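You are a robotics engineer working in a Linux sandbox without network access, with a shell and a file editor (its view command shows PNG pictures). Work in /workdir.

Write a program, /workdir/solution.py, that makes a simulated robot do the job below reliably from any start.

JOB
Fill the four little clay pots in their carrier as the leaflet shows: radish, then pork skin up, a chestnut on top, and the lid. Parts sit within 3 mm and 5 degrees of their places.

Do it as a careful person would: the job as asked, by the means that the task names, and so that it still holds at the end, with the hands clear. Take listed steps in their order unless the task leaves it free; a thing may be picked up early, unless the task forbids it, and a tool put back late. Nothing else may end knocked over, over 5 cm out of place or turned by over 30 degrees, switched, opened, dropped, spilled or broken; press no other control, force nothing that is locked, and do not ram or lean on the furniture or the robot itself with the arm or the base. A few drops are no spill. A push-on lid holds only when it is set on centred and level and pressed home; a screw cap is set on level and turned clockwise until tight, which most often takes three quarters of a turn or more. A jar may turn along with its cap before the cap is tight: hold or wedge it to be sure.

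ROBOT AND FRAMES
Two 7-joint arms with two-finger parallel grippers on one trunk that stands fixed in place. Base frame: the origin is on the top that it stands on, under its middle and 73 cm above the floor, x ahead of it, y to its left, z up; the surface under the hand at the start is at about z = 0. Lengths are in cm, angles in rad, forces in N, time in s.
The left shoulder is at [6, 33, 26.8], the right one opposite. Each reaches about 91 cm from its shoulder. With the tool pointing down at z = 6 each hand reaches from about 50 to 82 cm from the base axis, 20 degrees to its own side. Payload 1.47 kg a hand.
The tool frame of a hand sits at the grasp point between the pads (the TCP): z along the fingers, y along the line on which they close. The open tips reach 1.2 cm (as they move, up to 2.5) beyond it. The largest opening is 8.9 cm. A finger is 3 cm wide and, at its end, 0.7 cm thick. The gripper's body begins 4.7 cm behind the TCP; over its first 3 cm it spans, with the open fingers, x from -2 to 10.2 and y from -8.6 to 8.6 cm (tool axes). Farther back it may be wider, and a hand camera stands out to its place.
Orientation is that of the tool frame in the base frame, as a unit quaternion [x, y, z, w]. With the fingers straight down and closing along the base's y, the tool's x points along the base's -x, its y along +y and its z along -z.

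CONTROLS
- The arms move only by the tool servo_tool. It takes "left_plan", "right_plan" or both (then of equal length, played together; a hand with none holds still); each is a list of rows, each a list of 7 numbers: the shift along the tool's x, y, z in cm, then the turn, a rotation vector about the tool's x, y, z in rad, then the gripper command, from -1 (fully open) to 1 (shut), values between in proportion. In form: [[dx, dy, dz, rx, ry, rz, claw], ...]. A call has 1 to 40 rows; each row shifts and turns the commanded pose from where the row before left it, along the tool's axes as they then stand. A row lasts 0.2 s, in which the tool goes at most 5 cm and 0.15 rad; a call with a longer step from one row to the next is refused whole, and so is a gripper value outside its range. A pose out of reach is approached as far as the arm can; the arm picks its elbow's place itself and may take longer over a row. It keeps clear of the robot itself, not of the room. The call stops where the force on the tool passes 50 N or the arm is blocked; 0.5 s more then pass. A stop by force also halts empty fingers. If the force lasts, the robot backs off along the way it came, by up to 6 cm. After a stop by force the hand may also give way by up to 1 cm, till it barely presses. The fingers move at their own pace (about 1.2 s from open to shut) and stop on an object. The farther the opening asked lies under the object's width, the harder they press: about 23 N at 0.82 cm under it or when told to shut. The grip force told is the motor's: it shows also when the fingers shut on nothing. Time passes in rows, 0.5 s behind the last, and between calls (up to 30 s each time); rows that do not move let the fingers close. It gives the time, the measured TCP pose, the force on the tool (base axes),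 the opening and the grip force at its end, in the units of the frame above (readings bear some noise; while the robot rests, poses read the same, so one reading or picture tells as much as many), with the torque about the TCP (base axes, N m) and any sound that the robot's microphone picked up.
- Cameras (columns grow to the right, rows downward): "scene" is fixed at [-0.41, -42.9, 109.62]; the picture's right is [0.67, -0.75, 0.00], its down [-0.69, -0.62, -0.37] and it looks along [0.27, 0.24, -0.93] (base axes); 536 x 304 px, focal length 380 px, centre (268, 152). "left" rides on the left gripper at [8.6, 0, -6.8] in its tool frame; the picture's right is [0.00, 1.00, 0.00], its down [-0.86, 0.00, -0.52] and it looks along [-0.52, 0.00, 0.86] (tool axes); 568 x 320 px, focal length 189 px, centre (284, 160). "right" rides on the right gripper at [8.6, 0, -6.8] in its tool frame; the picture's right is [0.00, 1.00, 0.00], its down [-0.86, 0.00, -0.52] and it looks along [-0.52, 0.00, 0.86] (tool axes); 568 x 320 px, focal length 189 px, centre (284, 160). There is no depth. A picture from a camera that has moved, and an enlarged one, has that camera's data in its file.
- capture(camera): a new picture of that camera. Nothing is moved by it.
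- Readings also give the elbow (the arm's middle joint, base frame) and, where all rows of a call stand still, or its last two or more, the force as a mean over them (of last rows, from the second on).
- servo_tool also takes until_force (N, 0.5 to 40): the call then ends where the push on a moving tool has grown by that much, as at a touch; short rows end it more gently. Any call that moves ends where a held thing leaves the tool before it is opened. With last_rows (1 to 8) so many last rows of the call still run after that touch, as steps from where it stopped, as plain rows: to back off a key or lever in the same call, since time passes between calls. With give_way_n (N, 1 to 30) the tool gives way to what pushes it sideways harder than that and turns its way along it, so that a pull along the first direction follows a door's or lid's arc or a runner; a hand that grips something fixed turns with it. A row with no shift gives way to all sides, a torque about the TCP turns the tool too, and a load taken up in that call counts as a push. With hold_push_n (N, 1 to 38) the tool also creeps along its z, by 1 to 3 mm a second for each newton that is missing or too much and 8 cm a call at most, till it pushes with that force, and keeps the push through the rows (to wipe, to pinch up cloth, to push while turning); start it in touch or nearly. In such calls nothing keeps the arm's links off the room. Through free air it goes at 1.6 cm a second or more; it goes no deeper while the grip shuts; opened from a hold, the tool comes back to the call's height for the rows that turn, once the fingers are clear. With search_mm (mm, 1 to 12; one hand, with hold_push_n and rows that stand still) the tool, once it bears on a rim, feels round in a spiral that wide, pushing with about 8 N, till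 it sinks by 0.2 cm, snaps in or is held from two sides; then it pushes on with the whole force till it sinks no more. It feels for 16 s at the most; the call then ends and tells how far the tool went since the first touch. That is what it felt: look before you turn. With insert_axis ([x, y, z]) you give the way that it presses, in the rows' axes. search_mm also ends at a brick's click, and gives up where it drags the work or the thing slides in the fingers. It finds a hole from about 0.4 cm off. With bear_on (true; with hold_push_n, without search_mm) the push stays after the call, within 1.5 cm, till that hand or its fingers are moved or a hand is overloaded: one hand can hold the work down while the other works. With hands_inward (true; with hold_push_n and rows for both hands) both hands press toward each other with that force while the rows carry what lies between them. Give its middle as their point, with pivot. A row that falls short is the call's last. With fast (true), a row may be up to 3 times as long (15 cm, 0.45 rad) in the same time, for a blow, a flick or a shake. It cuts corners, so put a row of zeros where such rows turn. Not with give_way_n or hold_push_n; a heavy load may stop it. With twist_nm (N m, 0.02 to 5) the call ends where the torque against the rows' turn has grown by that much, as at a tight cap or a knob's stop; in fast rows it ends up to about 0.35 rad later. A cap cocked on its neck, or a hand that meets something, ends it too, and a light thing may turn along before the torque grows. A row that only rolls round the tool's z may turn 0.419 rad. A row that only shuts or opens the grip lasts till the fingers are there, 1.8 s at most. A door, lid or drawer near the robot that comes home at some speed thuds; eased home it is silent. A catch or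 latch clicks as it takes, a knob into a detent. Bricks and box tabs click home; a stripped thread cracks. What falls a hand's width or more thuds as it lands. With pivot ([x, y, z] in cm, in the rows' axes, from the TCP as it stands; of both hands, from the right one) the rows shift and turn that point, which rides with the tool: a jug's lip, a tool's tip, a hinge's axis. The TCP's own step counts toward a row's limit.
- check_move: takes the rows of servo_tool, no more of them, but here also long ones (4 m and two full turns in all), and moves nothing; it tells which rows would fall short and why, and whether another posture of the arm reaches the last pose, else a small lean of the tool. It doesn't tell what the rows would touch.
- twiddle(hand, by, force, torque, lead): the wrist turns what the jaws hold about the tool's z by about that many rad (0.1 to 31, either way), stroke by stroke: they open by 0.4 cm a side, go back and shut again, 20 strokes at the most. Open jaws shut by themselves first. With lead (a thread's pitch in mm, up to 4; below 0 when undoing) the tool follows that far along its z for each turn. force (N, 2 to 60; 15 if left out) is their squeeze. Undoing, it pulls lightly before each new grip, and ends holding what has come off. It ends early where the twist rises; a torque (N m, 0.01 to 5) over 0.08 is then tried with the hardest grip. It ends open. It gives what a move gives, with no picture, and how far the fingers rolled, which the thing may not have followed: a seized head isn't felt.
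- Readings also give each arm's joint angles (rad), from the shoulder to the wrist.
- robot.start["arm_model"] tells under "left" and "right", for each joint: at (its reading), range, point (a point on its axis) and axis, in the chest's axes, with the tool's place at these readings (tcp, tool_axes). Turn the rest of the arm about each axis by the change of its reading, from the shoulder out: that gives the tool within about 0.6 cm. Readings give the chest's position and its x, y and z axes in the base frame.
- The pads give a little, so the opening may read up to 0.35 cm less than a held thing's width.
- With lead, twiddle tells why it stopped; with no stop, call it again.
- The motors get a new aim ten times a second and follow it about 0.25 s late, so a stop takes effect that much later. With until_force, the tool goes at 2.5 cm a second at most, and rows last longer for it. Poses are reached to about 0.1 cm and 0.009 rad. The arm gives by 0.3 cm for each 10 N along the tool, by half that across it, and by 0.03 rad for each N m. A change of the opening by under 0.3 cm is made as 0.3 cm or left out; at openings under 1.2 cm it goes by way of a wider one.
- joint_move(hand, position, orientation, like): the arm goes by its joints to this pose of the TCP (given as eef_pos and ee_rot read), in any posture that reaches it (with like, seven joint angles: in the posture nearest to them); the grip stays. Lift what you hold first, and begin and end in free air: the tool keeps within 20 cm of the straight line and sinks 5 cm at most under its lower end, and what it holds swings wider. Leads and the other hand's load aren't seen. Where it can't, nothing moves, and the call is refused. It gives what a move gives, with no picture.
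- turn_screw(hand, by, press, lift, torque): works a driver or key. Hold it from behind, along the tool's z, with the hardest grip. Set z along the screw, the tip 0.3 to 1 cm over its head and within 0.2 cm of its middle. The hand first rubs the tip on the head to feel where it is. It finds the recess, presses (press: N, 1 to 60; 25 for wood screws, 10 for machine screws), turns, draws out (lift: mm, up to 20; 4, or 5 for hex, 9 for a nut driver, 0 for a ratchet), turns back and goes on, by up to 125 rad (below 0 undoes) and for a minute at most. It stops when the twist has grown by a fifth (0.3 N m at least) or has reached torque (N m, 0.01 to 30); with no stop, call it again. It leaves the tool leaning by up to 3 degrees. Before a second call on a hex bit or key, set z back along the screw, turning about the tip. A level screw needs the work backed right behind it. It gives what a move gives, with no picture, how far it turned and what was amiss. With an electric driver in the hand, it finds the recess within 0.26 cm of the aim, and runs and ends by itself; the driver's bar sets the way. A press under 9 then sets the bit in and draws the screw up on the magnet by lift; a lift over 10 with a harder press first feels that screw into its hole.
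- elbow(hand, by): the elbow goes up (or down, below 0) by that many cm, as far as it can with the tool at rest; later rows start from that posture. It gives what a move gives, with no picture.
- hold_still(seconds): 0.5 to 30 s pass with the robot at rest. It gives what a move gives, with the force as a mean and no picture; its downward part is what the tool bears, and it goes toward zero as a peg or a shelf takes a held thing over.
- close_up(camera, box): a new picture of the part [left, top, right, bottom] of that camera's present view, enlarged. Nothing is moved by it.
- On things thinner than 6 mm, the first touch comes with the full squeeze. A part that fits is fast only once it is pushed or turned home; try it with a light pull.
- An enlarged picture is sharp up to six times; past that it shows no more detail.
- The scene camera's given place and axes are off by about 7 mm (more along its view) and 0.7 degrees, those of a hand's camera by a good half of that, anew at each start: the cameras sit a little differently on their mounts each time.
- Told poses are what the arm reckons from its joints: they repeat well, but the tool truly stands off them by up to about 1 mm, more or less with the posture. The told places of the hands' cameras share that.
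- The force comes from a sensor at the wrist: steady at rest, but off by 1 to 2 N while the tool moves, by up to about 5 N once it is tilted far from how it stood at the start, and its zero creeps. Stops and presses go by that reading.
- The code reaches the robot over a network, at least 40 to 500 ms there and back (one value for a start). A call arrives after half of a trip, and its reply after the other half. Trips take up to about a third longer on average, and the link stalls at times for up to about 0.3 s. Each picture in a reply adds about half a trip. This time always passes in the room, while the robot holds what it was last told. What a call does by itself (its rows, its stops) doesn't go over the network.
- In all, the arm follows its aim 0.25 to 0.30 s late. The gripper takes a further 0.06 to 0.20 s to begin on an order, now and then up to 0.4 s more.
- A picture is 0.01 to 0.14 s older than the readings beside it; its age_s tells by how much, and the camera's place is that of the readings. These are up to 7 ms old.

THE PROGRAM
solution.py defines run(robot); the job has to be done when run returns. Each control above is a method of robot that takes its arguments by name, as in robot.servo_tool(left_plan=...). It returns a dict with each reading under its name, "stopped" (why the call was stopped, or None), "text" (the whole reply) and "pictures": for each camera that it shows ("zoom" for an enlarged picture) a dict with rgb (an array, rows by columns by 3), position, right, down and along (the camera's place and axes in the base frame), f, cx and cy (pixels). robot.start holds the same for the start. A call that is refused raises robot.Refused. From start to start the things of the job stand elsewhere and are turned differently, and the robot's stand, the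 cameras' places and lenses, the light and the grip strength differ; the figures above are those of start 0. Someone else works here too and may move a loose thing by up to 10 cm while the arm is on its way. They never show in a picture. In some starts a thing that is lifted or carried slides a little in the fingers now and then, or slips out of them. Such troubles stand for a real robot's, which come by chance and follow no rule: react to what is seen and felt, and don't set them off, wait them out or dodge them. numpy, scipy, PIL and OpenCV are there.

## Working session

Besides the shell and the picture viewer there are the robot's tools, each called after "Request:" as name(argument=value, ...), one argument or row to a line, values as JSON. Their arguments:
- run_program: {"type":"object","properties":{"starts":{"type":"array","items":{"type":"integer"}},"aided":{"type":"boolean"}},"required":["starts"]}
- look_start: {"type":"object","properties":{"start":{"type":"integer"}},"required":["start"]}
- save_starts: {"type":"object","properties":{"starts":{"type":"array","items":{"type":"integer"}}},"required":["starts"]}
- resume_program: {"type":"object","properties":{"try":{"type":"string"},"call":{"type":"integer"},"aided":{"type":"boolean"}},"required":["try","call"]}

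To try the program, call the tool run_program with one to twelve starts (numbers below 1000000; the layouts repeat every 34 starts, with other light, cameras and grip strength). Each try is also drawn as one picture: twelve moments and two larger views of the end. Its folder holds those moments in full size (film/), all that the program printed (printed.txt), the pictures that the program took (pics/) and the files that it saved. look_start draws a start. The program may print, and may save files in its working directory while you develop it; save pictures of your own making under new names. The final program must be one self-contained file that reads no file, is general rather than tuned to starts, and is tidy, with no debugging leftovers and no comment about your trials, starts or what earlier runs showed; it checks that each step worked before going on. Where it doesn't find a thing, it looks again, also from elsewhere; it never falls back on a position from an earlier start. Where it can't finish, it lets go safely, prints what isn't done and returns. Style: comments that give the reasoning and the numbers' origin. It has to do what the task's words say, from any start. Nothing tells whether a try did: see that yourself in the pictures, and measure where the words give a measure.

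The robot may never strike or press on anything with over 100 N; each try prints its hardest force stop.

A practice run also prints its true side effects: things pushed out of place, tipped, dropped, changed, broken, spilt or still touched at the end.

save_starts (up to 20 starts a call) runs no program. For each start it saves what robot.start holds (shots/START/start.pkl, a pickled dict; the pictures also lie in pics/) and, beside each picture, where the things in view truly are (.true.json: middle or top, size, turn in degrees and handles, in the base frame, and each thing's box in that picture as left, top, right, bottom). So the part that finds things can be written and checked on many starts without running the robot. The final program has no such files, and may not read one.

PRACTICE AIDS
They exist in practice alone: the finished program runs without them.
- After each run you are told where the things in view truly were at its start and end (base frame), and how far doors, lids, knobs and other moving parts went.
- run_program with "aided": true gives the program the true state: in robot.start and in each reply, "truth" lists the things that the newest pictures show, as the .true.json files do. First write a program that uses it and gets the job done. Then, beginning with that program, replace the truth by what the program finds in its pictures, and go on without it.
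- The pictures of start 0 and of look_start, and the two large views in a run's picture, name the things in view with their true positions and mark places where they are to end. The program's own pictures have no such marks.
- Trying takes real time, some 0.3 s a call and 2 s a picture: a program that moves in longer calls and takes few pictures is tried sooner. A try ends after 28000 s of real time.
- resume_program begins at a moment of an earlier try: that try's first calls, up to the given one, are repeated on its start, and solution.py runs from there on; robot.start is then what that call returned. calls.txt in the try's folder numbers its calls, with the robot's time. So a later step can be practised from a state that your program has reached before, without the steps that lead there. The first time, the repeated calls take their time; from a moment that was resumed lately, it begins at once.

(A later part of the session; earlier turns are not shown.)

```bash
cd /workdir/dev; sed -n 236,300p src/d_job.py; sed -n 428,440p src/d_job.py; sed -n 597,830p src/d_job.py; sed -n 955,1070p src/d_job.py
```

```text
    def detect(self, views, wanted=None):
        """Brings the list of loose parts up to date, as far as these pictures show them."""
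        if not views:
            return
        x, y = self.leaflet
        # The top's near edge is at x = -8; the darkness beyond it can pass for any colour.
        places = grid(np.arange(-4, x + WALL, 0.5), np.arange(y - 65, y + 60, 0.5), (0,))
        places = places[(places[:, 0] < x - 1) | (abs(places[:, 1] - y) > LEAFLET_HALF + 1)]
        masks = [view.free.copy() for view in views]
        leaflet = on_leaflet((-LEAFLET_HALF, LEAFLET_HALF), (0, LEAFLET_TOP)) + (x, y, 0)
        for view, free in zip(views, masks):
            view.paint(free, leaflet, 0.8)
            for thing in itertools.chain(*self.stacks):
                view.paint(free, apply(thing.T, thing.kind.points), 0.2)
        found, kinds = [], STEPS[min(map(len, self.stacks)):]
        # Once a food is all in, what looked like it was gloss, or else is too low to matter.
        self.loose = [thing for thing in self.loose if thing.kind in kinds + [POT]]
        for kind in kinds:
            attitudes = [about_z(yaw_of(self.carrier.T))]
            if kind is wanted and any(m.kind is kind for m in self.mishaps):    # on its side, too
                attitudes += [about_z(k * PI / 4) @ turn((PI / 2, 0, 0)) for k in range(4)]
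            hint, colour = np.zeros(len(places), bool), kind.colour_at(attitudes[-1])
            for view, free in zip(views, masks):
                pixels = view.project(places + kind.middle + (0, 0, TRAY))
                hint |= view.sees(pixels, free) & (sample(view.colours[colour], pixels) > 0.6)
            spots = places[hint]
            if len(spots) == 0:
                continue
            spots[:, 2] = self.surface(spots, views)
            for rank, R in enumerate(attitudes):
                origins = spots - R @ kind.middle * (1, 1, 0) - (0, 0, (kind.points @ R[2]).min())
                values = match_views(kind, R, origins, views, masks)[0] - 0.1 * bool(rank)
                while values.max() > 0.4:
                    k = values.argmax()
                    found.append(Thing(kind, pose(origins[k], R), values[k]))
                    values[norm(spots - spots[k]) < 1.5 * kind.radius] = 0
        kept, steps = [], (-0.7, 0, 0.7)
        for old in self.loose:
            clear = [np.minimum(a, b) for a, b in zip(masks, self.masks(views, old))]
            near = old.T[:3, 3] + grid(steps, steps, (0,))
            values, shown = match_views(old.kind, old.T[:3, :3], near, views, clear)
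            if shown.min() < 0.8:
                kept.append(old)
            elif values.max() > 0.4:
                old.score = (old.score + values.max()) / 2
                kept.append(old)
            elif self.promise(old) > 1.05:
                self.mishaps.append(old)        # someone has moved it

        def rank(thing):
            """Big parts explain their pixels first: a bit of a lid looks much like pork."""
            return thing.score + 0.1 * thing.kind.radius + 0.15 * (thing in kept) \
                + 0.25 * (thing.kind is wanted)

        self.loose = []
        pots = [stack[0] for stack in self.stacks if stack]
        for thing in sorted(kept + found, key=rank, reverse=True):
            if any(apart(thing.T, t.T) < 0.75 * (thing.kind.radius + t.kind.radius)
                   for t in self.loose + pots):
                continue
            value, _ = match_views(thing.kind, thing.T[:3, :3], thing.T[None, :3, 3], views, masks)
            if thing in kept or value[0] > 0.4:
                self.loose.append(thing)
                for view, free in zip(views, masks):
                    view.paint(free, apply(thing.T, thing.kind.points), 0.3)
        # gives a skin side near 0, against 0.1 or more either way when they show well.
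        genuine = thing.score > kind.sure + 0.05 * unlikely and colour > 0.55 \
            and thing.T[2, 3] > -0.22
        if not genuine or kind is PORK and skin_side(thing, views) < -0.04:
            if self.promise(guess) > 1.05 \
                    or self.astray(guess) and not self.failures(guess, Mistaken):
                self.lose(guess)
            raise Mistaken(f"the {kind.name} does not lie as it seemed to")
        if abs(thing.T[2, 3] - floor) < 0.25:
            thing.T[2, 3] = floor
        self.loose.append(thing)
        return thing, views

        thing, arm.load = arm.carried(), None
        self.register(thing)
        self.mishaps.append(thing)
        arm.jaws(arm.grip.release)

    def register(self, thing):
        """Notes a part that has been let go: in its place if it is near one, else as loose."""
        for recess in self.waiting(thing.kind):
            if apart(thing.T, self.target(thing.kind, recess)) < 1.5:
                self.stacks[recess].append(thing)
                return self.unchecked.append(recess)
        self.loose.append(thing)

    @contextmanager
    def loosened(self, thing):
        """A part counts as loose while it is taken from its place; if that fails, it stays."""
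        self.loose.append(thing)
        try:
            yield
        finally:
            if thing in self.loose:
                self.loose.remove(thing)
                self.register(thing)

    def after_slip(self):
        """The part has to be found, and may have jolted what was near."""
        arm = self.arm
        lost, arm.lost = arm.lost, None
        near = [i for i in range(4) if apart(lost.T, self.target(POT, i)) < 9]
        self.measured -= set(itertools.product(self.arms, near))
        self.recheck(near)
        self.lose(lost)
        arm.jaws(arm.grip.release)      # shut fingers could hook a pot's wall
        arm.back_off(raised(arm.aim, 7))

    # ---- a part that has gone astray

    def look_round(self, point, radius):
        """Enlarged pictures from above and from three sides."""
        arm, distance = self.arm, 14 + radius / 2
        views = self.view_from(self.camera_poses(point, FROM_ABOVE, distance), point, radius)
        for twist in (1.1, PI, 2 * PI - 1.1)[::1 if arm.present_twist() < PI else -1]:
            headings = arm.bearing(point) + twist + np.array([0, 0.4, -0.4])
            poses = self.camera_poses(point, ASLANT, distance, headings)
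            views += self.view_from(poses, point, radius)
        if len(views) < 2:
            raise OutOfReach("found no way to look round a lost part")
        return views

    def search(self, lead):
        """The part as it lies now, in whatever attitude, if it is near where it was last seen."""
        kind, known = lead.kind, [t for t in self.loose if apart(t.T, lead.T) > 1.5]
        self.loose = list(known)
        self.detect(self.wide_view(lead.middle, 28), kind)
        news = [t for t in self.loose if apart(t.T, lead.T) < 18
                and not any(old.kind is t.kind and apart(old.T, t.T) < 2 for old in known)]
        self.loose = [t for t in self.loose if t not in news]       # they may be bits of it
        hints = sorted((t for t in news if t.kind is kind), key=lambda t: -t.score)[:2]
        terrain = self.terrain()
        for hint, spread in [(t, 3) for t in hints] + [(lead, 7)]:
            point = hint.middle
            point[2] = terrain.under(point, 2.0).clip(0, 7) + kind.middle[2]
            views = self.look_round(point, spread + kind.radius)
            masks = [view.free.copy() for view in views]
            for (view, free), other in itertools.product(zip(views, masks), self.loose):
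                view.paint(free, apply(other.T, other.kind.points), 0.4)
            guesses = candidates(kind, point, spread, views, masks, terrain)
            thing = locate_toppled(guesses, views, self.things())
            print("search", show(hint), show(thing), thing.extent)  # DBG
            if thing.score > kind.sure - 0.2:
                views += self.look(thing, ASLANT, FROM_ABOVE)
                thing = locate_toppled([thing] + guesses[:4], views, self.things())
                print("closer", show(thing), thing.extent)  # DBG
            if thing.score > kind.sure - 0.08:
                self.loose = [t for t in self.loose if norm(t.middle - thing.middle) > kind.radius]
                return thing
        return None

    def grabs(self, thing):
        """A grip and its ways to take a thing however it lies, such that it can be stood up."""
        arm, kind, terrain, found = self.arm, thing.kind, self.terrain([thing]), []
        whim = self.whim(thing)
        floor = min(apply(thing.T, kind.points)[:, 2].min(), TRAY)      # it may lie on a tray
        for grip in kind.grips:
            frame, yaws = thing.T, grip.yaws
            if kind is CHESTNUT:    # nearly a ball: the jaws may close on it along any level line
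                frame, yaws = pose(thing.middle - (0, 0, 0.8)), range(0, 360, 15)
            # Near the top, leaning pads only reach a thing with their lower part.
            for yaw, pitch, aside, deeper in itertools.product(
                    yaws, np.radians(range(-180, 180, 10)), (0, 0.8, -0.8), (0, 0.7)):
                T = frame @ grip.hold(yaw, pitch, aside, deeper)
                if T[2, 2] > -0.45 or abs(T[2, 1]) > 0.6 \
                        or not self.room(T, grip.opening, terrain, floor + 0.1):
                    continue
                room = min(self.room(T @ pose((0, 0, -back)), grip.opening, terrain)
                           for back in (0, 3, 7))
                if room:
                    hold = inverse(thing.T) @ T
                    lean = upright_lean(inverse(hold))
                    tilt_left = tilt_of(pointing(0, np.clip(lean, *LEANS)) @ hold[:3, :3].T)
                    cost = 4 * tilt_left + 0.5 * abs(lean) + np.arccos(-T[2, 2]) \
                        + 2 * abs(T[2, 1]) + abs(aside) - deeper + 0.3 / room + arm.strain(T)
                    found.append((cost + whim(), (grip, hold)))
        sound = (entry for entry in cheapest_first(found) if goes_round(kind, *entry))
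        sound = list(itertools.islice(sound, 40))
        if not sound:
            raise NoRoom(f"the fingers find no room round the {kind.name}")
        best = sound[0][0]
        return best, [[thing.T @ hold @ pose((0, 0, -7)), thing.T @ hold]
                      for grip, hold in sound if grip is best]

    def bare_spots(self, thing, near):
        """Places for a thing where the pictures show nothing else than the top, 2.5 all round it.
        They lie within 28 of the carrier's line, to keep the hand off other people's things."""
        arm, y, radius = self.arm, self.carrier.T[1, 3], thing.kind.radius + 2.5
        places = grid(np.arange(14, self.leaflet[0] - 12), np.arange(y - 28, y + 28), (0,))
        terrain = self.terrain([thing])
        places = places[terrain.under(places, radius) == 0]
        # The arm leans its hand best about 38 from the shoulder, and needs room for it.
        # What rolls in among the robot's feet may be out of its reach.
        costs = norm(places - near) + 2 * abs(norm((places - arm.shoulder)[:, :2]) - 38) \
            + 3 * sum(terrain.under(places, margin).clip(0, 8) for margin in (7.0, 11.0)) \
            + 3 * np.maximum(26 - places[:, 0], 0)
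        places = places[np.argsort(costs)]
        discs = places[:, None] + np.vstack([ring(k * radius / 5, 0, 16) for k in range(1, 6)])
        bare, seen = np.zeros((2, len(places)), bool)
        for _ in range(3 if len(places) else 0):
            for view in self.wide_view(places[np.argmin(seen)], 30):
                others = np.ones_like(view.free)
                view.paint(others, apply(thing.T, thing.kind.points), 0.4)
                pixels = view.project(discs)
                tone = norm(sample(view.tones, pixels) * TONE_WEIGHTS * (1, 1, 0.3))
                bare |= ((tone * sample(others, pixels) < 0.2) & view.sees(pixels)).mean(1) > 0.95
                seen |= view.sees(pixels).all(1)
            if bare.any():
                return places[bare][::3][:12]
        raise OutOfReach("found no bare place on the top")

    def set_aside(self, thing, grip, ways, near):
        """Sets a part on the bare top, as nearly upright as the hand can lean.  It falls onto
        its foot from there; one that lay upside down has to be taken a second time."""
        arm, kind = self.arm, thing.kind
        spots = self.bare_spots(thing, near)
        self.pick(thing, grip, ways)
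        wanted, terrain, found = upright_lean(arm.load.T), self.terrain(), []
        print("aside", show(thing), "pitch %.2f" % wanted, spots[0])  # DBG
        for (rank, spot), heading, share in itertools.product(
                enumerate(spots), HEADINGS[::2], (1, 0.7)):
            R = pointing(heading, share * np.clip(wanted, *LEANS))
            T = pose(spot - R @ arm.load.middle, R)
            T = raised(T, -apply(T, arm.cloud())[:, 2].min())
            way = [raised(T, 3), raised(T, 0.1), raised(T, 0.5) @ pose((0, 0, -7))]
            if all(self.room(stop, grip.opening, terrain) > 0.2 for stop in way):
                cost = 0.3 * abs(arm.twist(T) - arm.present_twist()) + arm.strain(way[2]) \
                    + 0.1 * rank + 8 * (1 - share) * abs(wanted)
                found.append((cost, way))
        way = arm.travel(cheapest_first(found), terrain)
        if way is None:
            raise OutOfReach(f"found no way to set the {kind.name} down")
        arm.feel(way[1], 0.2, 3)
        thing, arm.load = arm.carried(), None
        self.loose.append(thing)
        self.lose(thing)
        arm.jaws(grip.opening)
        arm.back_off(way[2])

    def lift_out(self, thing):
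        """Makes room round a part among the pots: the nearest one goes aside with its filling."""
        recess = min((i for i in range(4) if self.stacks[i]),
                     key=lambda i: apart(self.stacks[i][0].T, thing.T) + 0.3 * len(self.stacks[i]))
        pot = self.stacks[recess][0]
        print("LIFT", recess, show(pot))  # DBG
        ways = self.grasps(pot)
        self.stacks[recess], self.lifted[recess] = [], thing.kind
        self.unchecked = [i for i in self.unchecked if i != recess]
        self.measured.clear()
        self.corrections.clear()
        with self.loosened(pot):
            self.set_aside(pot, POT.grips[0], ways, pot.T[:3, 3])

    def refill(self, recess):
        """A pot that was lifted out is back.  Only the top of its filling is in question."""
        last = self.lifted.pop(recess)
        self.stacks[recess] += [Thing(kind, self.target(kind, recess))
                                for kind in FOOD[:FOOD.index(last)]]
        self.recheck([recess])
        self.finds(last, recess)

    def finds(self, kind, recess):
        """Looks whether such a part lies on top of a stack, and if so notes it there."""
        stack = self.stacks[recess]
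        stack.append(Thing(kind, self.target(kind, recess)))
        try:
            thing, _, _ = self.inspect(recess)
        finally:
            stack.pop()
        print("finds", show(thing) if thing else None)  # DBG
        if thing:
            stack.append(thing)
            self.recheck([recess])
        return bool(thing)

    def retrieve(self):
        """Finds a lost part, and sees to it that it stands upright where it can be taken."""
        lead = self.leads[-1]
        places = [(apart(lead.T, self.target(POT, i)), i) for i in self.waiting(lead.kind)]
        with suppress(Setback):     # it may hide the pot that it lies on
            if any(self.finds(lead.kind, i) for distance, i in sorted(places) if distance < 8):
                return self.leads.pop()
        thing = self.search(lead)
        self.leads.pop()
        if thing is None:
            return
        self.loose.append(thing)
        # A tilt is measured to 0.1 at worst; a smaller one counts where it has led astray before.
        tilted = tilt_of(thing.T) > (0.04 if self.failures(thing, Mistaken) else 0.12)
        if thing.score > thing.kind.sure:
            self.trust(thing)
        if not tilted and thing.T[2, 3] < CARRIER.height + 0.3:
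            thing.T = pose(thing.T[:3, 3], about_z(yaw_of(thing.T)))
            if not self.among_pots(thing):
                return
        self.lose(thing)        # till it is in the hand
        try:
            self.set_aside(thing, *self.grabs(thing), thing.T[:3, 3])
        except Setback as setback:
            self.duds.append((thing, type(setback)))
            if not (isinstance(setback, NoRoom) and self.among_pots(thing)):
                raise
            self.lift_out(thing)

    # ---- checking and correcting

    def measure_pot(self, recess, views, least):
        self.put(recess, -miss * (self.corrections[tries] % 2 == 0 and norm(miss) < 0.5))

    # ---- the whole

    def bring(self, thing, views):
        """Puts a loose part in its place; or, after failures, to where that will be easier."""
        kind, grip = thing.kind, thing.kind.grips[0]
        # The farthest recess first, so that nothing has to be carried past finished work.
        recesses = sorted(self.waiting(kind), key=lambda i: -apart(self.target(kind, i), thing.T))
        for recess in recesses:
            ways = self.grasps(thing, views, recess)
            if ways:
                break
        if self.failures(thing, OutOfReach, NoRoom) > 2 * bool(ways):   # an arm hands it on
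            ways = self.grasps(thing, views)
            self.set_aside(thing, *((grip, ways) if ways else self.grabs(thing)), BETWEEN_ARMS)
        elif self.failures(thing, Setback) > 1:                         # its usual grip fails
            self.set_aside(thing, *self.grabs(thing), thing.T[:3, 3])
        else:
            self.pick(thing, grip, ways)
            self.put(recess)

    def place(self, kind):
        guess = self.find_part(kind)
        for recess in self.waiting(kind):
            if kind is not POT and (self.arm.side, recess) not in self.measured:
                self.look_into(recess)
                self.recheck([recess] * bool(self.askew(recess)))
        if self.unchecked:
            return
        try:
            self.bring(*self.examine(guess))
        except Setback as setback:
            self.duds.append((guess, type(setback)))
            raise

    def take_handy_arm(self):
        """Pots and radish lie to the left, the rest to the right."""
        self.take_arm("left" if (self.kind in (POT, RADISH)) != self.swap_arms else "right")

    def step(self):
        """Does the most urgent thing.  False when there is nothing left to do."""
        fresh = [arm for arm in self.arms.values() if arm.saw_carrier is None]
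        if self.arm.lost:
            self.after_slip()
        elif self.arm.load:
            self.put_back()
        elif self.leaflet is None:
            self.find_station()
        elif self.doubt:
            self.check_carrier()
        elif fresh:
            self.take_arm(fresh[0].side)
            self.calibrate()
        elif self.leads:
            self.take_handy_arm()
            self.retrieve()
        elif self.unchecked:
            self.take_handy_arm()
            self.settle(self.unchecked[0])
        elif self.next_kind():
            self.kind = self.next_kind()
            print("==", self.kind.name, self.robot.n, self.robot.time)  # DBG
            self.take_handy_arm()
            self.place(self.kind)
        else:
            return False
        return True

    def progress(self):
        return sum(map(len, self.stacks)) - len(self.unchecked)

    def work(self):
        """Goes on till all is done, or till 45 steps have been taken with no part gained."""
        best, steps = 0, 0
        while steps < 45:
            try:
                if not self.step():
                    return
            except self.setbacks as setback:
                print("SETBACK", self.robot.n, end=" ")  # DBG
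                __import__("traceback").print_exc(file=__import__("sys").stdout) if not isinstance(setback, Setback) else 0  # DBG
                print("Trying again:", setback)
                self.swap_arms ^= isinstance(setback, OutOfReach)
            steps += 1
            if self.progress() > best:
                best, steps, self.swap_arms = self.progress(), 0, False

    def leave(self):
        """Sets down what is still held and takes the hand away."""
        for action in (self.put_back, self.put_back, self.park):
            try:
                if self.arm.load or action == self.park:
                    action()
            except self.setbacks as setback:
                print("Held up:", setback)

    def report(self):
        done = [len(stack) - (i in self.unchecked) for i, stack in enumerate(self.stacks)]
        faults = [f"the {kind.name} in place {i + 1} is "
                  + ("missing or unchecked" if count <= level else "not seated as it should be")
                  for i, count in enumerate(done) for level, kind in enumerate(STEPS)
                  if count <= level or self.flaws.get((kind, i))]
        for fault in faults:
            print(f"Not done: {fault}.")
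        if not faults:
            print("All four pots are filled and lidded.")
        print("done", [len(s) for s in self.stacks], "time", self.robot.time)  # DBG


def run(robot):
    job = Job(robot)
    try:
        job.work()
    finally:
        job.leave()
```

```bash
cd /workdir/dev; cat > t59.py <<'EOF'
import glob,os,sys
from PIL import Image,ImageDraw
fs=sorted(glob.glob('/workdir/runs/064_start8165/pics/*.png'),key=lambda f:int(os.path.basename(f).split('_')[0]))
lo,hi=int(sys.argv[1]),int(sys.argv[2])
fs=[f for f in fs if lo<=int(os.path.basename(f).split('_')[0])<=hi]
fs=fs[::max(1,len(fs)//24)][:24]
W=Image.new('RGB',(4*400,6*225))
for i,f in enumerate(fs):
    im=Image.open(f).convert('RGB').resize((400,225)); ImageDraw.Draw(im).text((4,4),os.path.basename(f),fill=(255,255,0))
    W.paste(im,(i%4*400,i//4*225))
W.save('img/t.png')
EOF
python3 t59.py 690 790
```

```text
(no output)
```

View /workdir/dev/img/t.png

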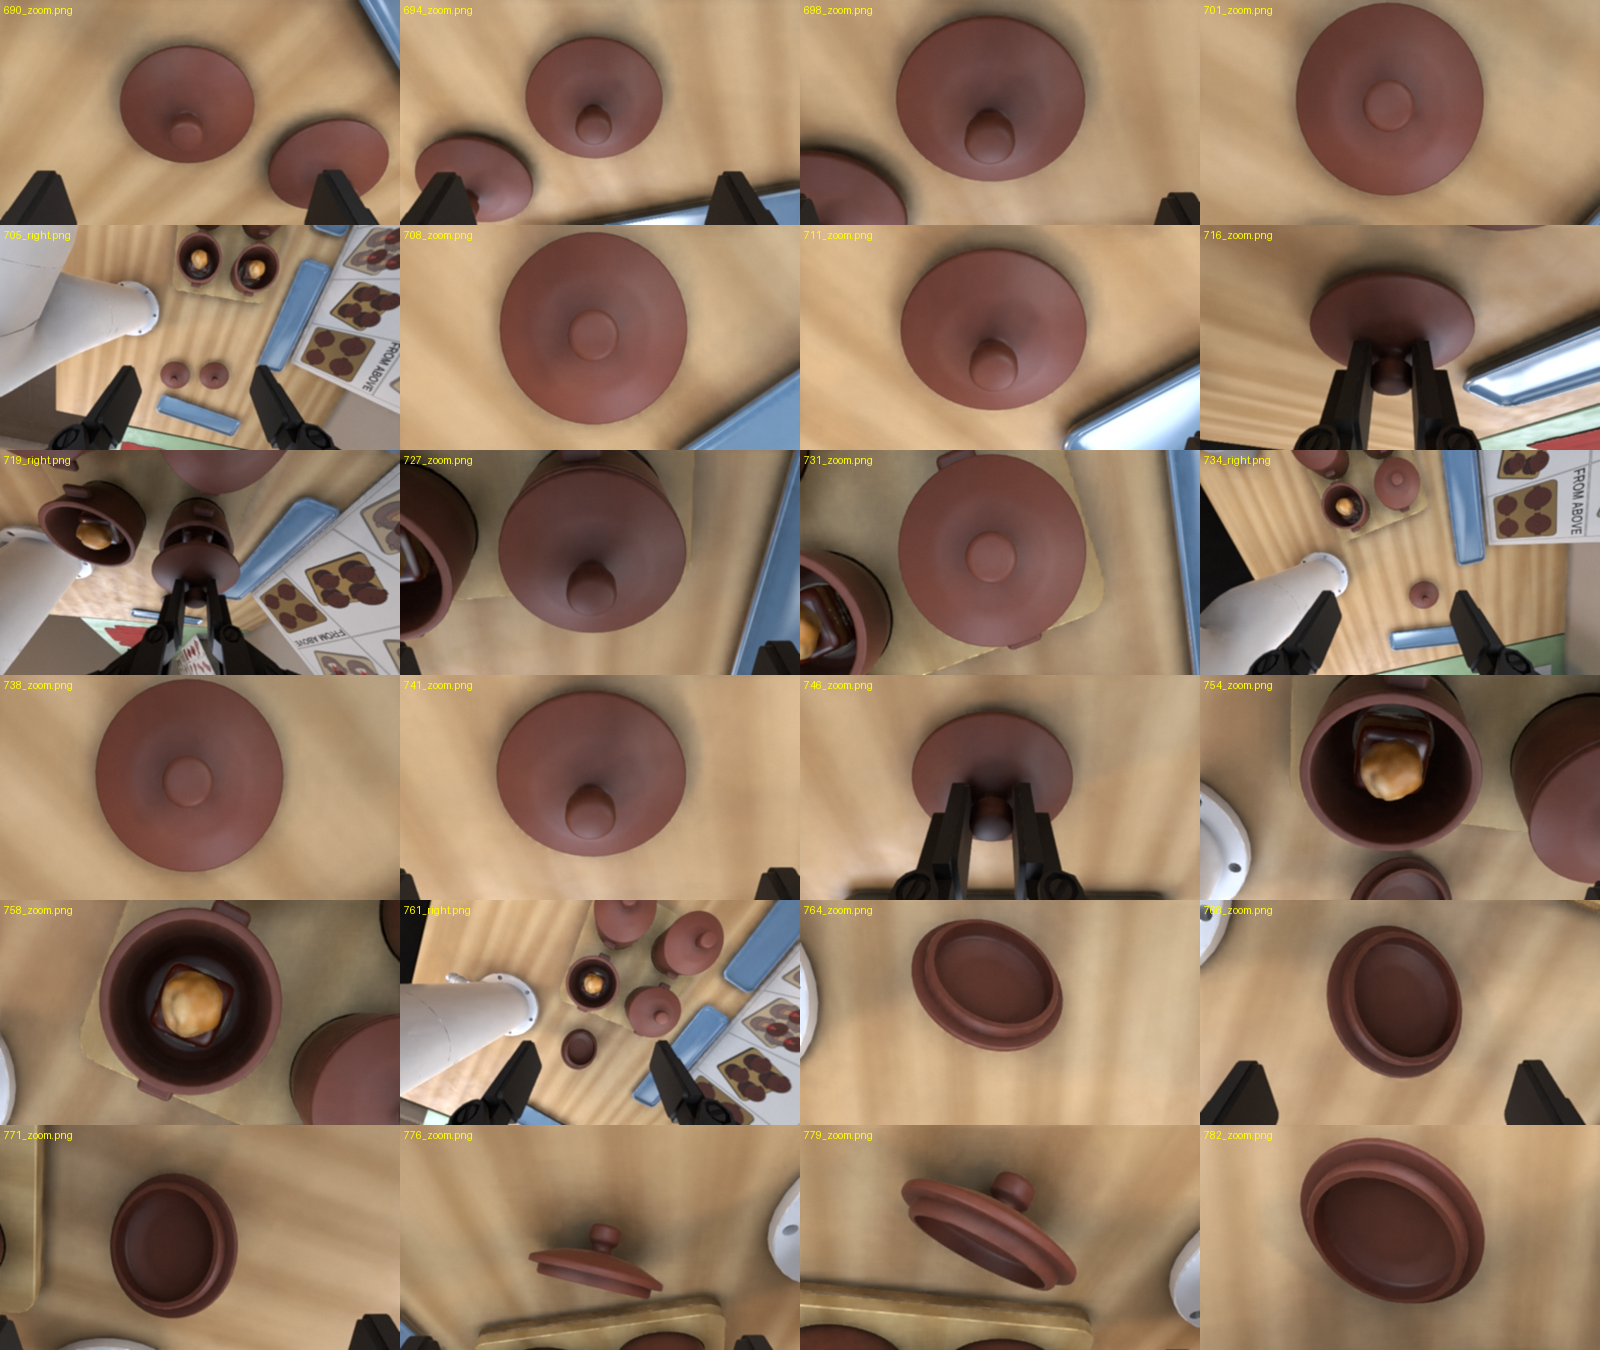

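```bash
cd /workdir/dev; cat t58.py | head -60; grep -n "def candidates" -A125 src/b_vision.py
```

```text
from rep import *
import sys
np.set_printoptions(suppress=True,linewidth=200)
def cases(run):
    L=load(run); out={'left':[], 'right':[]}
    for i in range(len(L)-2):
        a,b,c=L[i:i+3]
        if a['point'] is None or b['point'] is None or a['load'] or b['load'] or a['side']!=b['side']: continue
        if norm(a['point']-b['point'])>1e-6 or c['point'] is None or norm(c['point']-a['point'])<1e-6 or c['width']>8.5: continue
        ts=things(c); t=min(ts[1:],key=lambda t:norm(t.middle-a['point']))
        if norm(t.middle-a['point'])>2 or t.T[2,3]>0.8 or t.kind is CHESTNUT and False: continue
        out[a['side']].append((t,ts,[view(a),view(b)]))
    return L,out
for run in sys.argv[1:]:
    L,C=cases(run)
    for side in C:
        cal=[l for l in L if l['side']==side and l['point'] is not None and abs(l['point'][2]-2)<1e-6][:6]
        vs=[view(l) for l in cal]
        if not C[side]: continue
        for je in (0,0.0003,0.0005,0.001,0.003):
            e,T,sh=fit_errors(vs,things(cal[0])[0],je); S=[];Z=[]
            for t,ts,views in C[side]:
                for v in views: v.correct(e)
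                f=fit(t,views,[v.free_of(ts,t) for v in views],(1,1,1,0.004,0.004,0.3))
                S.append(f.score); Z.append(f.T[2,3]-(TRAY if t.kind in FOOD and t.T[2,3]>0.3 else 0))
            print(run,side[0],'%.4f sh %.2f'%(je,sh),np.round(e[:3],2),np.round(e[6:]*1e3).astype(int),'n%d score %.2f min %.2f  z %.2f..%.2f'%(len(S),np.mean(S),min(S),min(Z),max(Z)))
387:def candidates(kind, centre, spread, views, masks, terrain):
388-    """Rough poses of a thing that rests on the terrain, in any attitude, within `spread` of
389-    a point.  Random poses are tried; the best ones are kept and shaken, less each round."""
390-    random, count = np.random.default_rng(0), 6000
391-    shell = kind.points[::3] - kind.middle
392-    poses = np.tile(np.eye(4), (count, 1, 1))       # these have their origin at the thing's middle
393-    poses[:, :3, :3] = Rotation.from_quat(random.normal(size=(count, 4))).as_matrix()
394-    poses[:, :2, 3] = centre[:2] + random.uniform(-spread, spread, (count, 2))
395-    poses[:, 2, 3] = terrain.overlap(poses, 0.8 * shell, 0) + random.uniform(0, 1.5, count)
396-    for shake in (0.9, 0.6, 0.4, 0.3, 0.2, 0.15, 0):
397-        R = poses[:, :3, :3]
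398-        values, weight = match_views(kind, R, poses[:, :3, 3] - R @ kind.middle, views, masks)
399-        sunk = np.maximum(terrain.overlap(poses, 0.5 * shell, 0), 0)
400-        afloat = np.maximum(-terrain.overlap(poses, shell, 0.6, RIM) - 0.4, 0)
401-        values = values * np.minimum(weight / 2, 1) - 0.3 * (sunk + afloat)
402-        # Keeping the best of each small cell keeps rival places and attitudes alive.
403-        order = np.argsort(-values)
404-        cells = np.round(np.c_[poses[order, :3, 3] / 1.5, R[order, :, 2] * 2.5])
405-        best = poses[order[np.sort(np.unique(cells, axis=0, return_index=True)[1])[:120]]]
406-        poses = np.repeat(best, 20, 0)
407-        noise = shake * random.normal(size=(len(poses), 6))
408-        noise[::20] = 0
409-        poses[:, :3, 3] += noise[:, :3]
410-        poses[:, :3, :3] = turn(0.6 * noise[:, 3:]) @ poses[:, :3, :3]
411-    found = []
412-    for T in best:
413-        if sum(norm(t.middle - T[:3, 3]) < kind.radius for t in found) < 7:
414-            found.append(Thing(kind, T @ pose(-kind.middle)))
415-    return found[:18]
416-
417-
418-def locate_toppled(guesses, views, others):
419-    """The best fit from rough poses, each also taken the other way up."""
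420-    kind, loosely = guesses[0].kind, (1, 1, 1, 0.4, 0.4, 0.4)
421-
422-    def refined(things, reaches, keep):
423-        fits = [fit(t, views, [view.free_of(others, t) for view in views], loosely, reaches)
424-                for t in things]
425-        # A pose that is mostly hidden is easily matched by chance.
426-        fits.sort(key=lambda t: t.score * min(t.extent, 40 * len(views)), reverse=True)
427-        return fits[:keep]
428-
429-    best = refined(guesses + [tipped(t, (PI, 0, 0)) for t in guesses], (0.5, 0.3, 0.2), 4)
430-    if kind is POT:
431-        best = [spun(t, a) for t in best[:2] for a in np.arange(0, PI, PI / 10)]
432-    elif kind is PORK:
433-        best += [tipped(t, v) for t in best for v in ring(PI / 2, 0, 4)]
434-    elif kind is CHESTNUT:      # nearly a ball: only a close fit tells how it lies
435-        best += [tipped(best[0], v) for v in Rotation.create_group("I").as_rotvec()]
436-    thing = refined(refined(best, (0.35, 0.25, 0.15), 4), (0.15, 0.12, 0.1), 1)[0]
437-    if kind is PORK and skin_side(thing, views) < 0 or kind is RADISH and thing.T[2, 2] < 0:
438-        thing = refined([tipped(thing, (PI, 0, 0))], (0.15, 0.12, 0.1), 1)[0]
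439-    return thing
440-
441-
442-def fit_errors(views, carrier, joint_error):
443-    """An arm's errors, from pictures of the empty carrier taken all round.  Gives them, the
444-    carrier's pose and the share of hole edges that agree with both."""
445-    # The camera is said to be off by about 4 mm and 0.4 degrees on its mount.
446-    expected = np.repeat((0.5, 0.008, joint_error), (3, 3, 7))
447-
448-    def unpack(x):
449-        for view in views:
450-            view.correct(x[3:] * expected)
451-        return pose((x[0], x[1], 0), about_z(x[2]))
452-
453-    x = np.r_[carrier.T[:2, 3], yaw_of(carrier.T), np.zeros(len(expected))]
454-    unpack(x)
455-    starts = []
456-    for view in views:      # each picture finds the holes by itself, wherever the errors put them
457-        near = grid(*[np.arange(-2, 2.1, 0.2) + at for at in x[:2]], x[2] + np.arange(-3, 4) / 50)
458-        (cx, cy, yaw), _ = best_placing([view], carrier_probes([False] * 4), near)
459-        rough = Thing(CARRIER, pose((cx, cy, 0), about_z(yaw)))
460-        starts.append(fit(rough, [view], [view.free], (1, 1, 1, 0.01, 0.01, 0.1)).T)
461-    for reach in (0.15, 0.1, 0.1):
462-        marks = []
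463-        for view, T in zip(views, starts):
464-            points, normals, part = outline(CARRIER, T, view, view.free)
465-            pixels = view.project(apply(T, points))
466-            scale = view.scale(T[:3, 3])
467-            offsets, ok = find_edges(view, "bamboo", pixels, normals, max(reach * scale, 2))
468-            ok &= part > 0
469-            edges = pixels + offsets[:, None] * normals
470-            marks.append((points[ok], normals[ok], edges[ok], scale))
471-
472-        def misses(x):
473-            T = unpack(x)
474-            return np.concatenate(
475-                [np.sum((view.project(apply(T, points)) - found) * normals, 1) / scale
476-                 for view, (points, normals, found, scale) in zip(views, marks)]
477-                + [0.03 * x[3:]])
478-
479-        x = least_squares(misses, x, loss="soft_l1", f_scale=0.03).x
480-        starts = [unpack(x)] * len(views)
481-    return x[3:] * expected, starts[0], np.mean(abs(misses(x)) < 0.06)
482-
483-
484-def carrier_probes(filled):
485-    """Bamboo inside its edge and none outside; a dark rim in each empty recess, else a pot."""
486-    def colour(name):
487-        return lambda view: view.colours[name]
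488-
489-    def light(view):
490-        return np.clip(view.tones[..., 2], -0.7, 0.6) + 0.7
491-
492-    def rings(radius, z, wanted):
493-        return [ring(radius, z, 8) + place for place, f in zip(RECESSES, filled) if f == wanted]
494-
495-    probes = [(sides(half, np.linspace(-8, 8, 5), 2), colour("bamboo"), weight)
496-              for half, weight in ((9.9, 1), (11.4, -1))]
497-    if any(filled):
498-        probes.append((np.vstack(rings(3.6, 7.2, True)), colour("clay"), 0.5 * sum(filled)))
499-    if not all(filled):
500-        weight = 0.5 * (4 - sum(filled))
501-        probes += [(np.vstack(rings(4.1, 2, False)), light, weight),
502-                   (np.vstack(rings(3.3, 2, False)), light, -weight)]
503-    return probes
504-
505-
506-# The leaflet stands behind the trays: 41.5 wide, leaning back by 30 degrees, 26.4 high.
507-LEAFLET_HALF, LEAFLET_TOP, LEAFLET_RUN = 20.75, 26.4, 0.565
508-
509-
510-def on_leaflet(ys, zs):
511-    """Points of its face, from the middle of its foot."""
512-    points = grid((0,), ys, zs)
```

```bash
cd /workdir/dev; grep -n "^LID" -B3 -A22 src/a_shapes.py; sed -n 20,100p src/b_vision.py; grep -n "def locate(" -A60 src/b_vision.py
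```

```text
216-
217-# The lid's plug, 0.6 tall, has about 1 mm of play in the pot's bore.  It is held by its knob,
218-# or across its rim when the knob is underneath.
219:LID = Kind("lid", "clay",
220-           [lathe((3.4, 0), (4.0, 0.62), (4.02, 0.9), (3.0, 1.45), (1.0, 2.0)),
221-            lathe((0.6, 2.5), (0.95, 2.9), (0.95, 3.45), (0.7, 3.7))],
222-           seat=6.6, sure=0.63,
223-           grips=[Grip(3.2, 1.6, 1.88, 3.6, 0, 3.2), Grip(0.8, 0.9, 7.95, 8.9, 0, 8.9)])
224-
225-STEPS = [POT, RADISH, PORK, CHESTNUT, LID]
226-FOOD = [RADISH, PORK, CHESTNUT]
227-TRAY, RIM = 0.48, 1.0       # the heights of the food trays' floors and rims
228-
229-
230-@dataclass(eq=False)
231-class Thing:
232-    kind: Kind
233-    T: np.ndarray
234-    score: float = 0        # how well it matched the pictures, 0 to 1
235-    extent: int = 0         # how many points of its outline were in sight
236-
237-    @property
238-    def middle(self):
239-        return apply(self.T, self.kind.middle)
240-
241-    def turn_to(self, T):
    r, g, b = np.moveaxis(np.log(rgb.astype(np.float32) + 6), -1, 0)
    return np.stack([r + b - 2 * g, b - r, g], -1)


class View:
    """A picture with its camera.  `errors` and `levers` are the arm's when it was taken."""

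    def __init__(self, picture, errors, levers, wood=0, hand=()):
        rgb = np.asarray(picture["rgb"])
        self.size = np.array(rgb.shape[1::-1])
        self.focal = picture["f"]
        self.centre = np.array([picture["cx"], picture["cy"]]) - 0.5
        axes = np.stack([picture["right"], picture["down"], picture["along"]], 1)
        self.told = pose(picture["position"], Rotation.from_matrix(axes).as_matrix())
        self.levers = levers
        self.correct(errors)
        self.roots = np.sqrt(rgb.astype(np.float32))     # evens out the grain of light and dark
        self.tones = cv2.GaussianBlur(tones(rgb), (0, 0), 0.8) - np.float32(wood)
        self.colours = self.classify()
        self.free = np.ones(rgb.shape[:2], np.float32)   # 0 where the hand hides the scene
        for body in hand:
            self.paint(self.free, body, 0.1)

    def classify(self):
        """Likelihood maps.  Against the wood of the top, (red, blue, light) are about:
        clay (0.4, 0, -0.6), skin (0.55, -0.1, -0.7), radish (0, 0.33, 0.45),
        chestnut (-0.1, -0.35, 0), bamboo (-0.11, 0, 0.1), tray (0.05, 0.9, -0.3);
        the pork's fat and lean are (0, -0.1 to -0.5, -0.3 to -1.4)."""
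        red, blue, light = np.moveaxis(self.tones, -1, 0)
        pale = ramp(blue, 0.1, 0.22) * ramp(blue, 0.7, 0.55) * ramp(red, 0.28, 0.16)
        skin = ramp(red, 0.08, 0.25) * ramp(blue, 0.7, 0.5)
        meat = np.maximum(skin, ramp(blue, 0.02, -0.13) * ramp(light, 0, -0.25))
        return {"clay": ramp(red, 0.14, 0.28),
                "skin": skin,
                "meat": cv2.morphologyEx(meat, cv2.MORPH_CLOSE, np.ones((5, 5))),   # over its gloss
                "white": pale * ramp(light, -0.6, -0.1),
                "gold": ramp(red, 0.22, 0.08) * ramp(blue, 0.2, -0.15),
                "bamboo": ramp(red, 0.0, -0.12) * ramp(blue, 0.25, 0.1),
                "tray": ramp(blue, 0.5, 0.7)}

    def correct(self, errors):
        self.camera = motion(self.levers @ errors[6:]) @ self.told @ motion(errors[:6])

    def local(self, points):
        return (points - self.camera[:3, 3]) @ self.camera[:3, :3]

    def project(self, points):
        q = self.local(points)
        return self.centre + self.focal * q[..., :2] / np.maximum(q[..., 2:], 0.05)

    def scale(self, points):
        """Pixels to the cm at these points."""
        return self.focal / np.maximum(self.local(points)[..., 2], 0.05)

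    def sees(self, pixels, free=None):
        inside = ((pixels > 2) & (pixels < self.size - 3)).all(-1)
        return inside & (sample(self.free if free is None else free, pixels) > 0.9)

    def paint(self, mask, body, margin=0.0):
        """Clears the mask where a convex body shows."""
        body = body[self.local(body)[:, 2] > 0.5]
        if len(body) >= 3:
            hull = cv2.convexHull(np.clip(self.project(body), -2e4, 2e4).astype(np.int32))
            cv2.fillConvexPoly(mask, hull, 0)
            edge = min(margin * self.scale(body.mean(0)), 20)
            cv2.polylines(mask, [hull], True, 0, int(2 * edge) + 2)

    def free_of(self, others, thing):
        """The mask of where a thing is hidden neither by the hand nor by nearer things."""
        mask, eye = self.free.copy(), self.camera[:3, 3]
        for other in others:
            holds_it = other.kind is POT and norm((other.middle - thing.middle)[:2]) < 2.5
            if other is thing or other.kind is CARRIER:
                continue
            if holds_it and thing.kind is not LID:
                bore = np.ones_like(mask)
                self.paint(bore, apply(other.T, np.vstack([ring(3.5, 6.2), ring(3.5, 7.5)])))
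                mask *= 1 - bore
            elif thing.kind is POT and norm((other.middle - thing.middle)[:2]) < 2.5 \
                    and other.kind is not LID:
                continue
367:def locate(guess, views, masks, spread=2.0):
368-    """The pose of a thing that lies within `spread` of a guess, at any yaw."""
369-    kind = guess.kind
370-    steps = np.linspace(-spread, spread, 17)
371-    places = guess.T[:3, 3] + grid(steps, steps, (0,))
372-    turns = np.arange(0, kind.period, PI / 12) if kind.period else [0]
373-    tried = [spun(guess, a).T[:3, :3] for a in (turns if kind is PORK else [0])]
374-    values = np.array([match_views(kind, R, places, views, masks)[0] for R in tried])
375-    i, j = np.unravel_index(values.argmax(), values.shape)
376-    if values[i, j] < 0.15:
377-        return Thing(kind, guess.T, 0.0)
378-    thing = fit(Thing(kind, pose(places[j], tried[i])), views, masks, ON_A_SURFACE)
379-    if kind is POT:
380-        thing = fit(with_ears(thing, views), views, masks, ON_A_SURFACE, (0.35, 0.25))
381-    if kind is CHESTNUT:
382-        thing = max((fit(spun(thing, a), views, masks, ON_A_SURFACE, (0.3, 0.15))
383-                     for a in turns), key=lambda t: t.score * t.extent)
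384-    return fit(thing, views, masks, ON_A_SURFACE, (0.2, 0.12, 0.1))
385-
386-
387-def candidates(kind, centre, spread, views, masks, terrain):
388-    """Rough poses of a thing that rests on the terrain, in any attitude, within `spread` of
389-    a point.  Random poses are tried; the best ones are kept and shaken, less each round."""
390-    random, count = np.random.default_rng(0), 6000
391-    shell = kind.points[::3] - kind.middle
392-    poses = np.tile(np.eye(4), (count, 1, 1))       # these have their origin at the thing's middle
393-    poses[:, :3, :3] = Rotation.from_quat(random.normal(size=(count, 4))).as_matrix()
394-    poses[:, :2, 3] = centre[:2] + random.uniform(-spread, spread, (count, 2))
395-    poses[:, 2, 3] = terrain.overlap(poses, 0.8 * shell, 0) + random.uniform(0, 1.5, count)
396-    for shake in (0.9, 0.6, 0.4, 0.3, 0.2, 0.15, 0):
397-        R = poses[:, :3, :3]
398-        values, weight = match_views(kind, R, poses[:, :3, 3] - R @ kind.middle, views, masks)
399-        sunk = np.maximum(terrain.overlap(poses, 0.5 * shell, 0), 0)
400-        afloat = np.maximum(-terrain.overlap(poses, shell, 0.6, RIM) - 0.4, 0)
401-        values = values * np.minimum(weight / 2, 1) - 0.3 * (sunk + afloat)
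402-        # Keeping the best of each small cell keeps rival places and attitudes alive.
403-        order = np.argsort(-values)
404-        cells = np.round(np.c_[poses[order, :3, 3] / 1.5, R[order, :, 2] * 2.5])
405-        best = poses[order[np.sort(np.unique(cells, axis=0, return_index=True)[1])[:120]]]
406-        poses = np.repeat(best, 20, 0)
407-        noise = shake * random.normal(size=(len(poses), 6))
408-        noise[::20] = 0
409-        poses[:, :3, 3] += noise[:, :3]
410-        poses[:, :3, :3] = turn(0.6 * noise[:, 3:]) @ poses[:, :3, :3]
411-    found = []
412-    for T in best:
413-        if sum(norm(t.middle - T[:3, 3]) < kind.radius for t in found) < 7:
414-            found.append(Thing(kind, T @ pose(-kind.middle)))
415-    return found[:18]
416-
417-
418-def locate_toppled(guesses, views, others):
419-    """The best fit from rough poses, each also taken the other way up."""
420-    kind, loosely = guesses[0].kind, (1, 1, 1, 0.4, 0.4, 0.4)
421-
422-    def refined(things, reaches, keep):
423-        fits = [fit(t, views, [view.free_of(others, t) for view in views], loosely, reaches)
424-                for t in things]
425-        # A pose that is mostly hidden is easily matched by chance.
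426-        fits.sort(key=lambda t: t.score * min(t.extent, 40 * len(views)), reverse=True)
427-        return fits[:keep]
```

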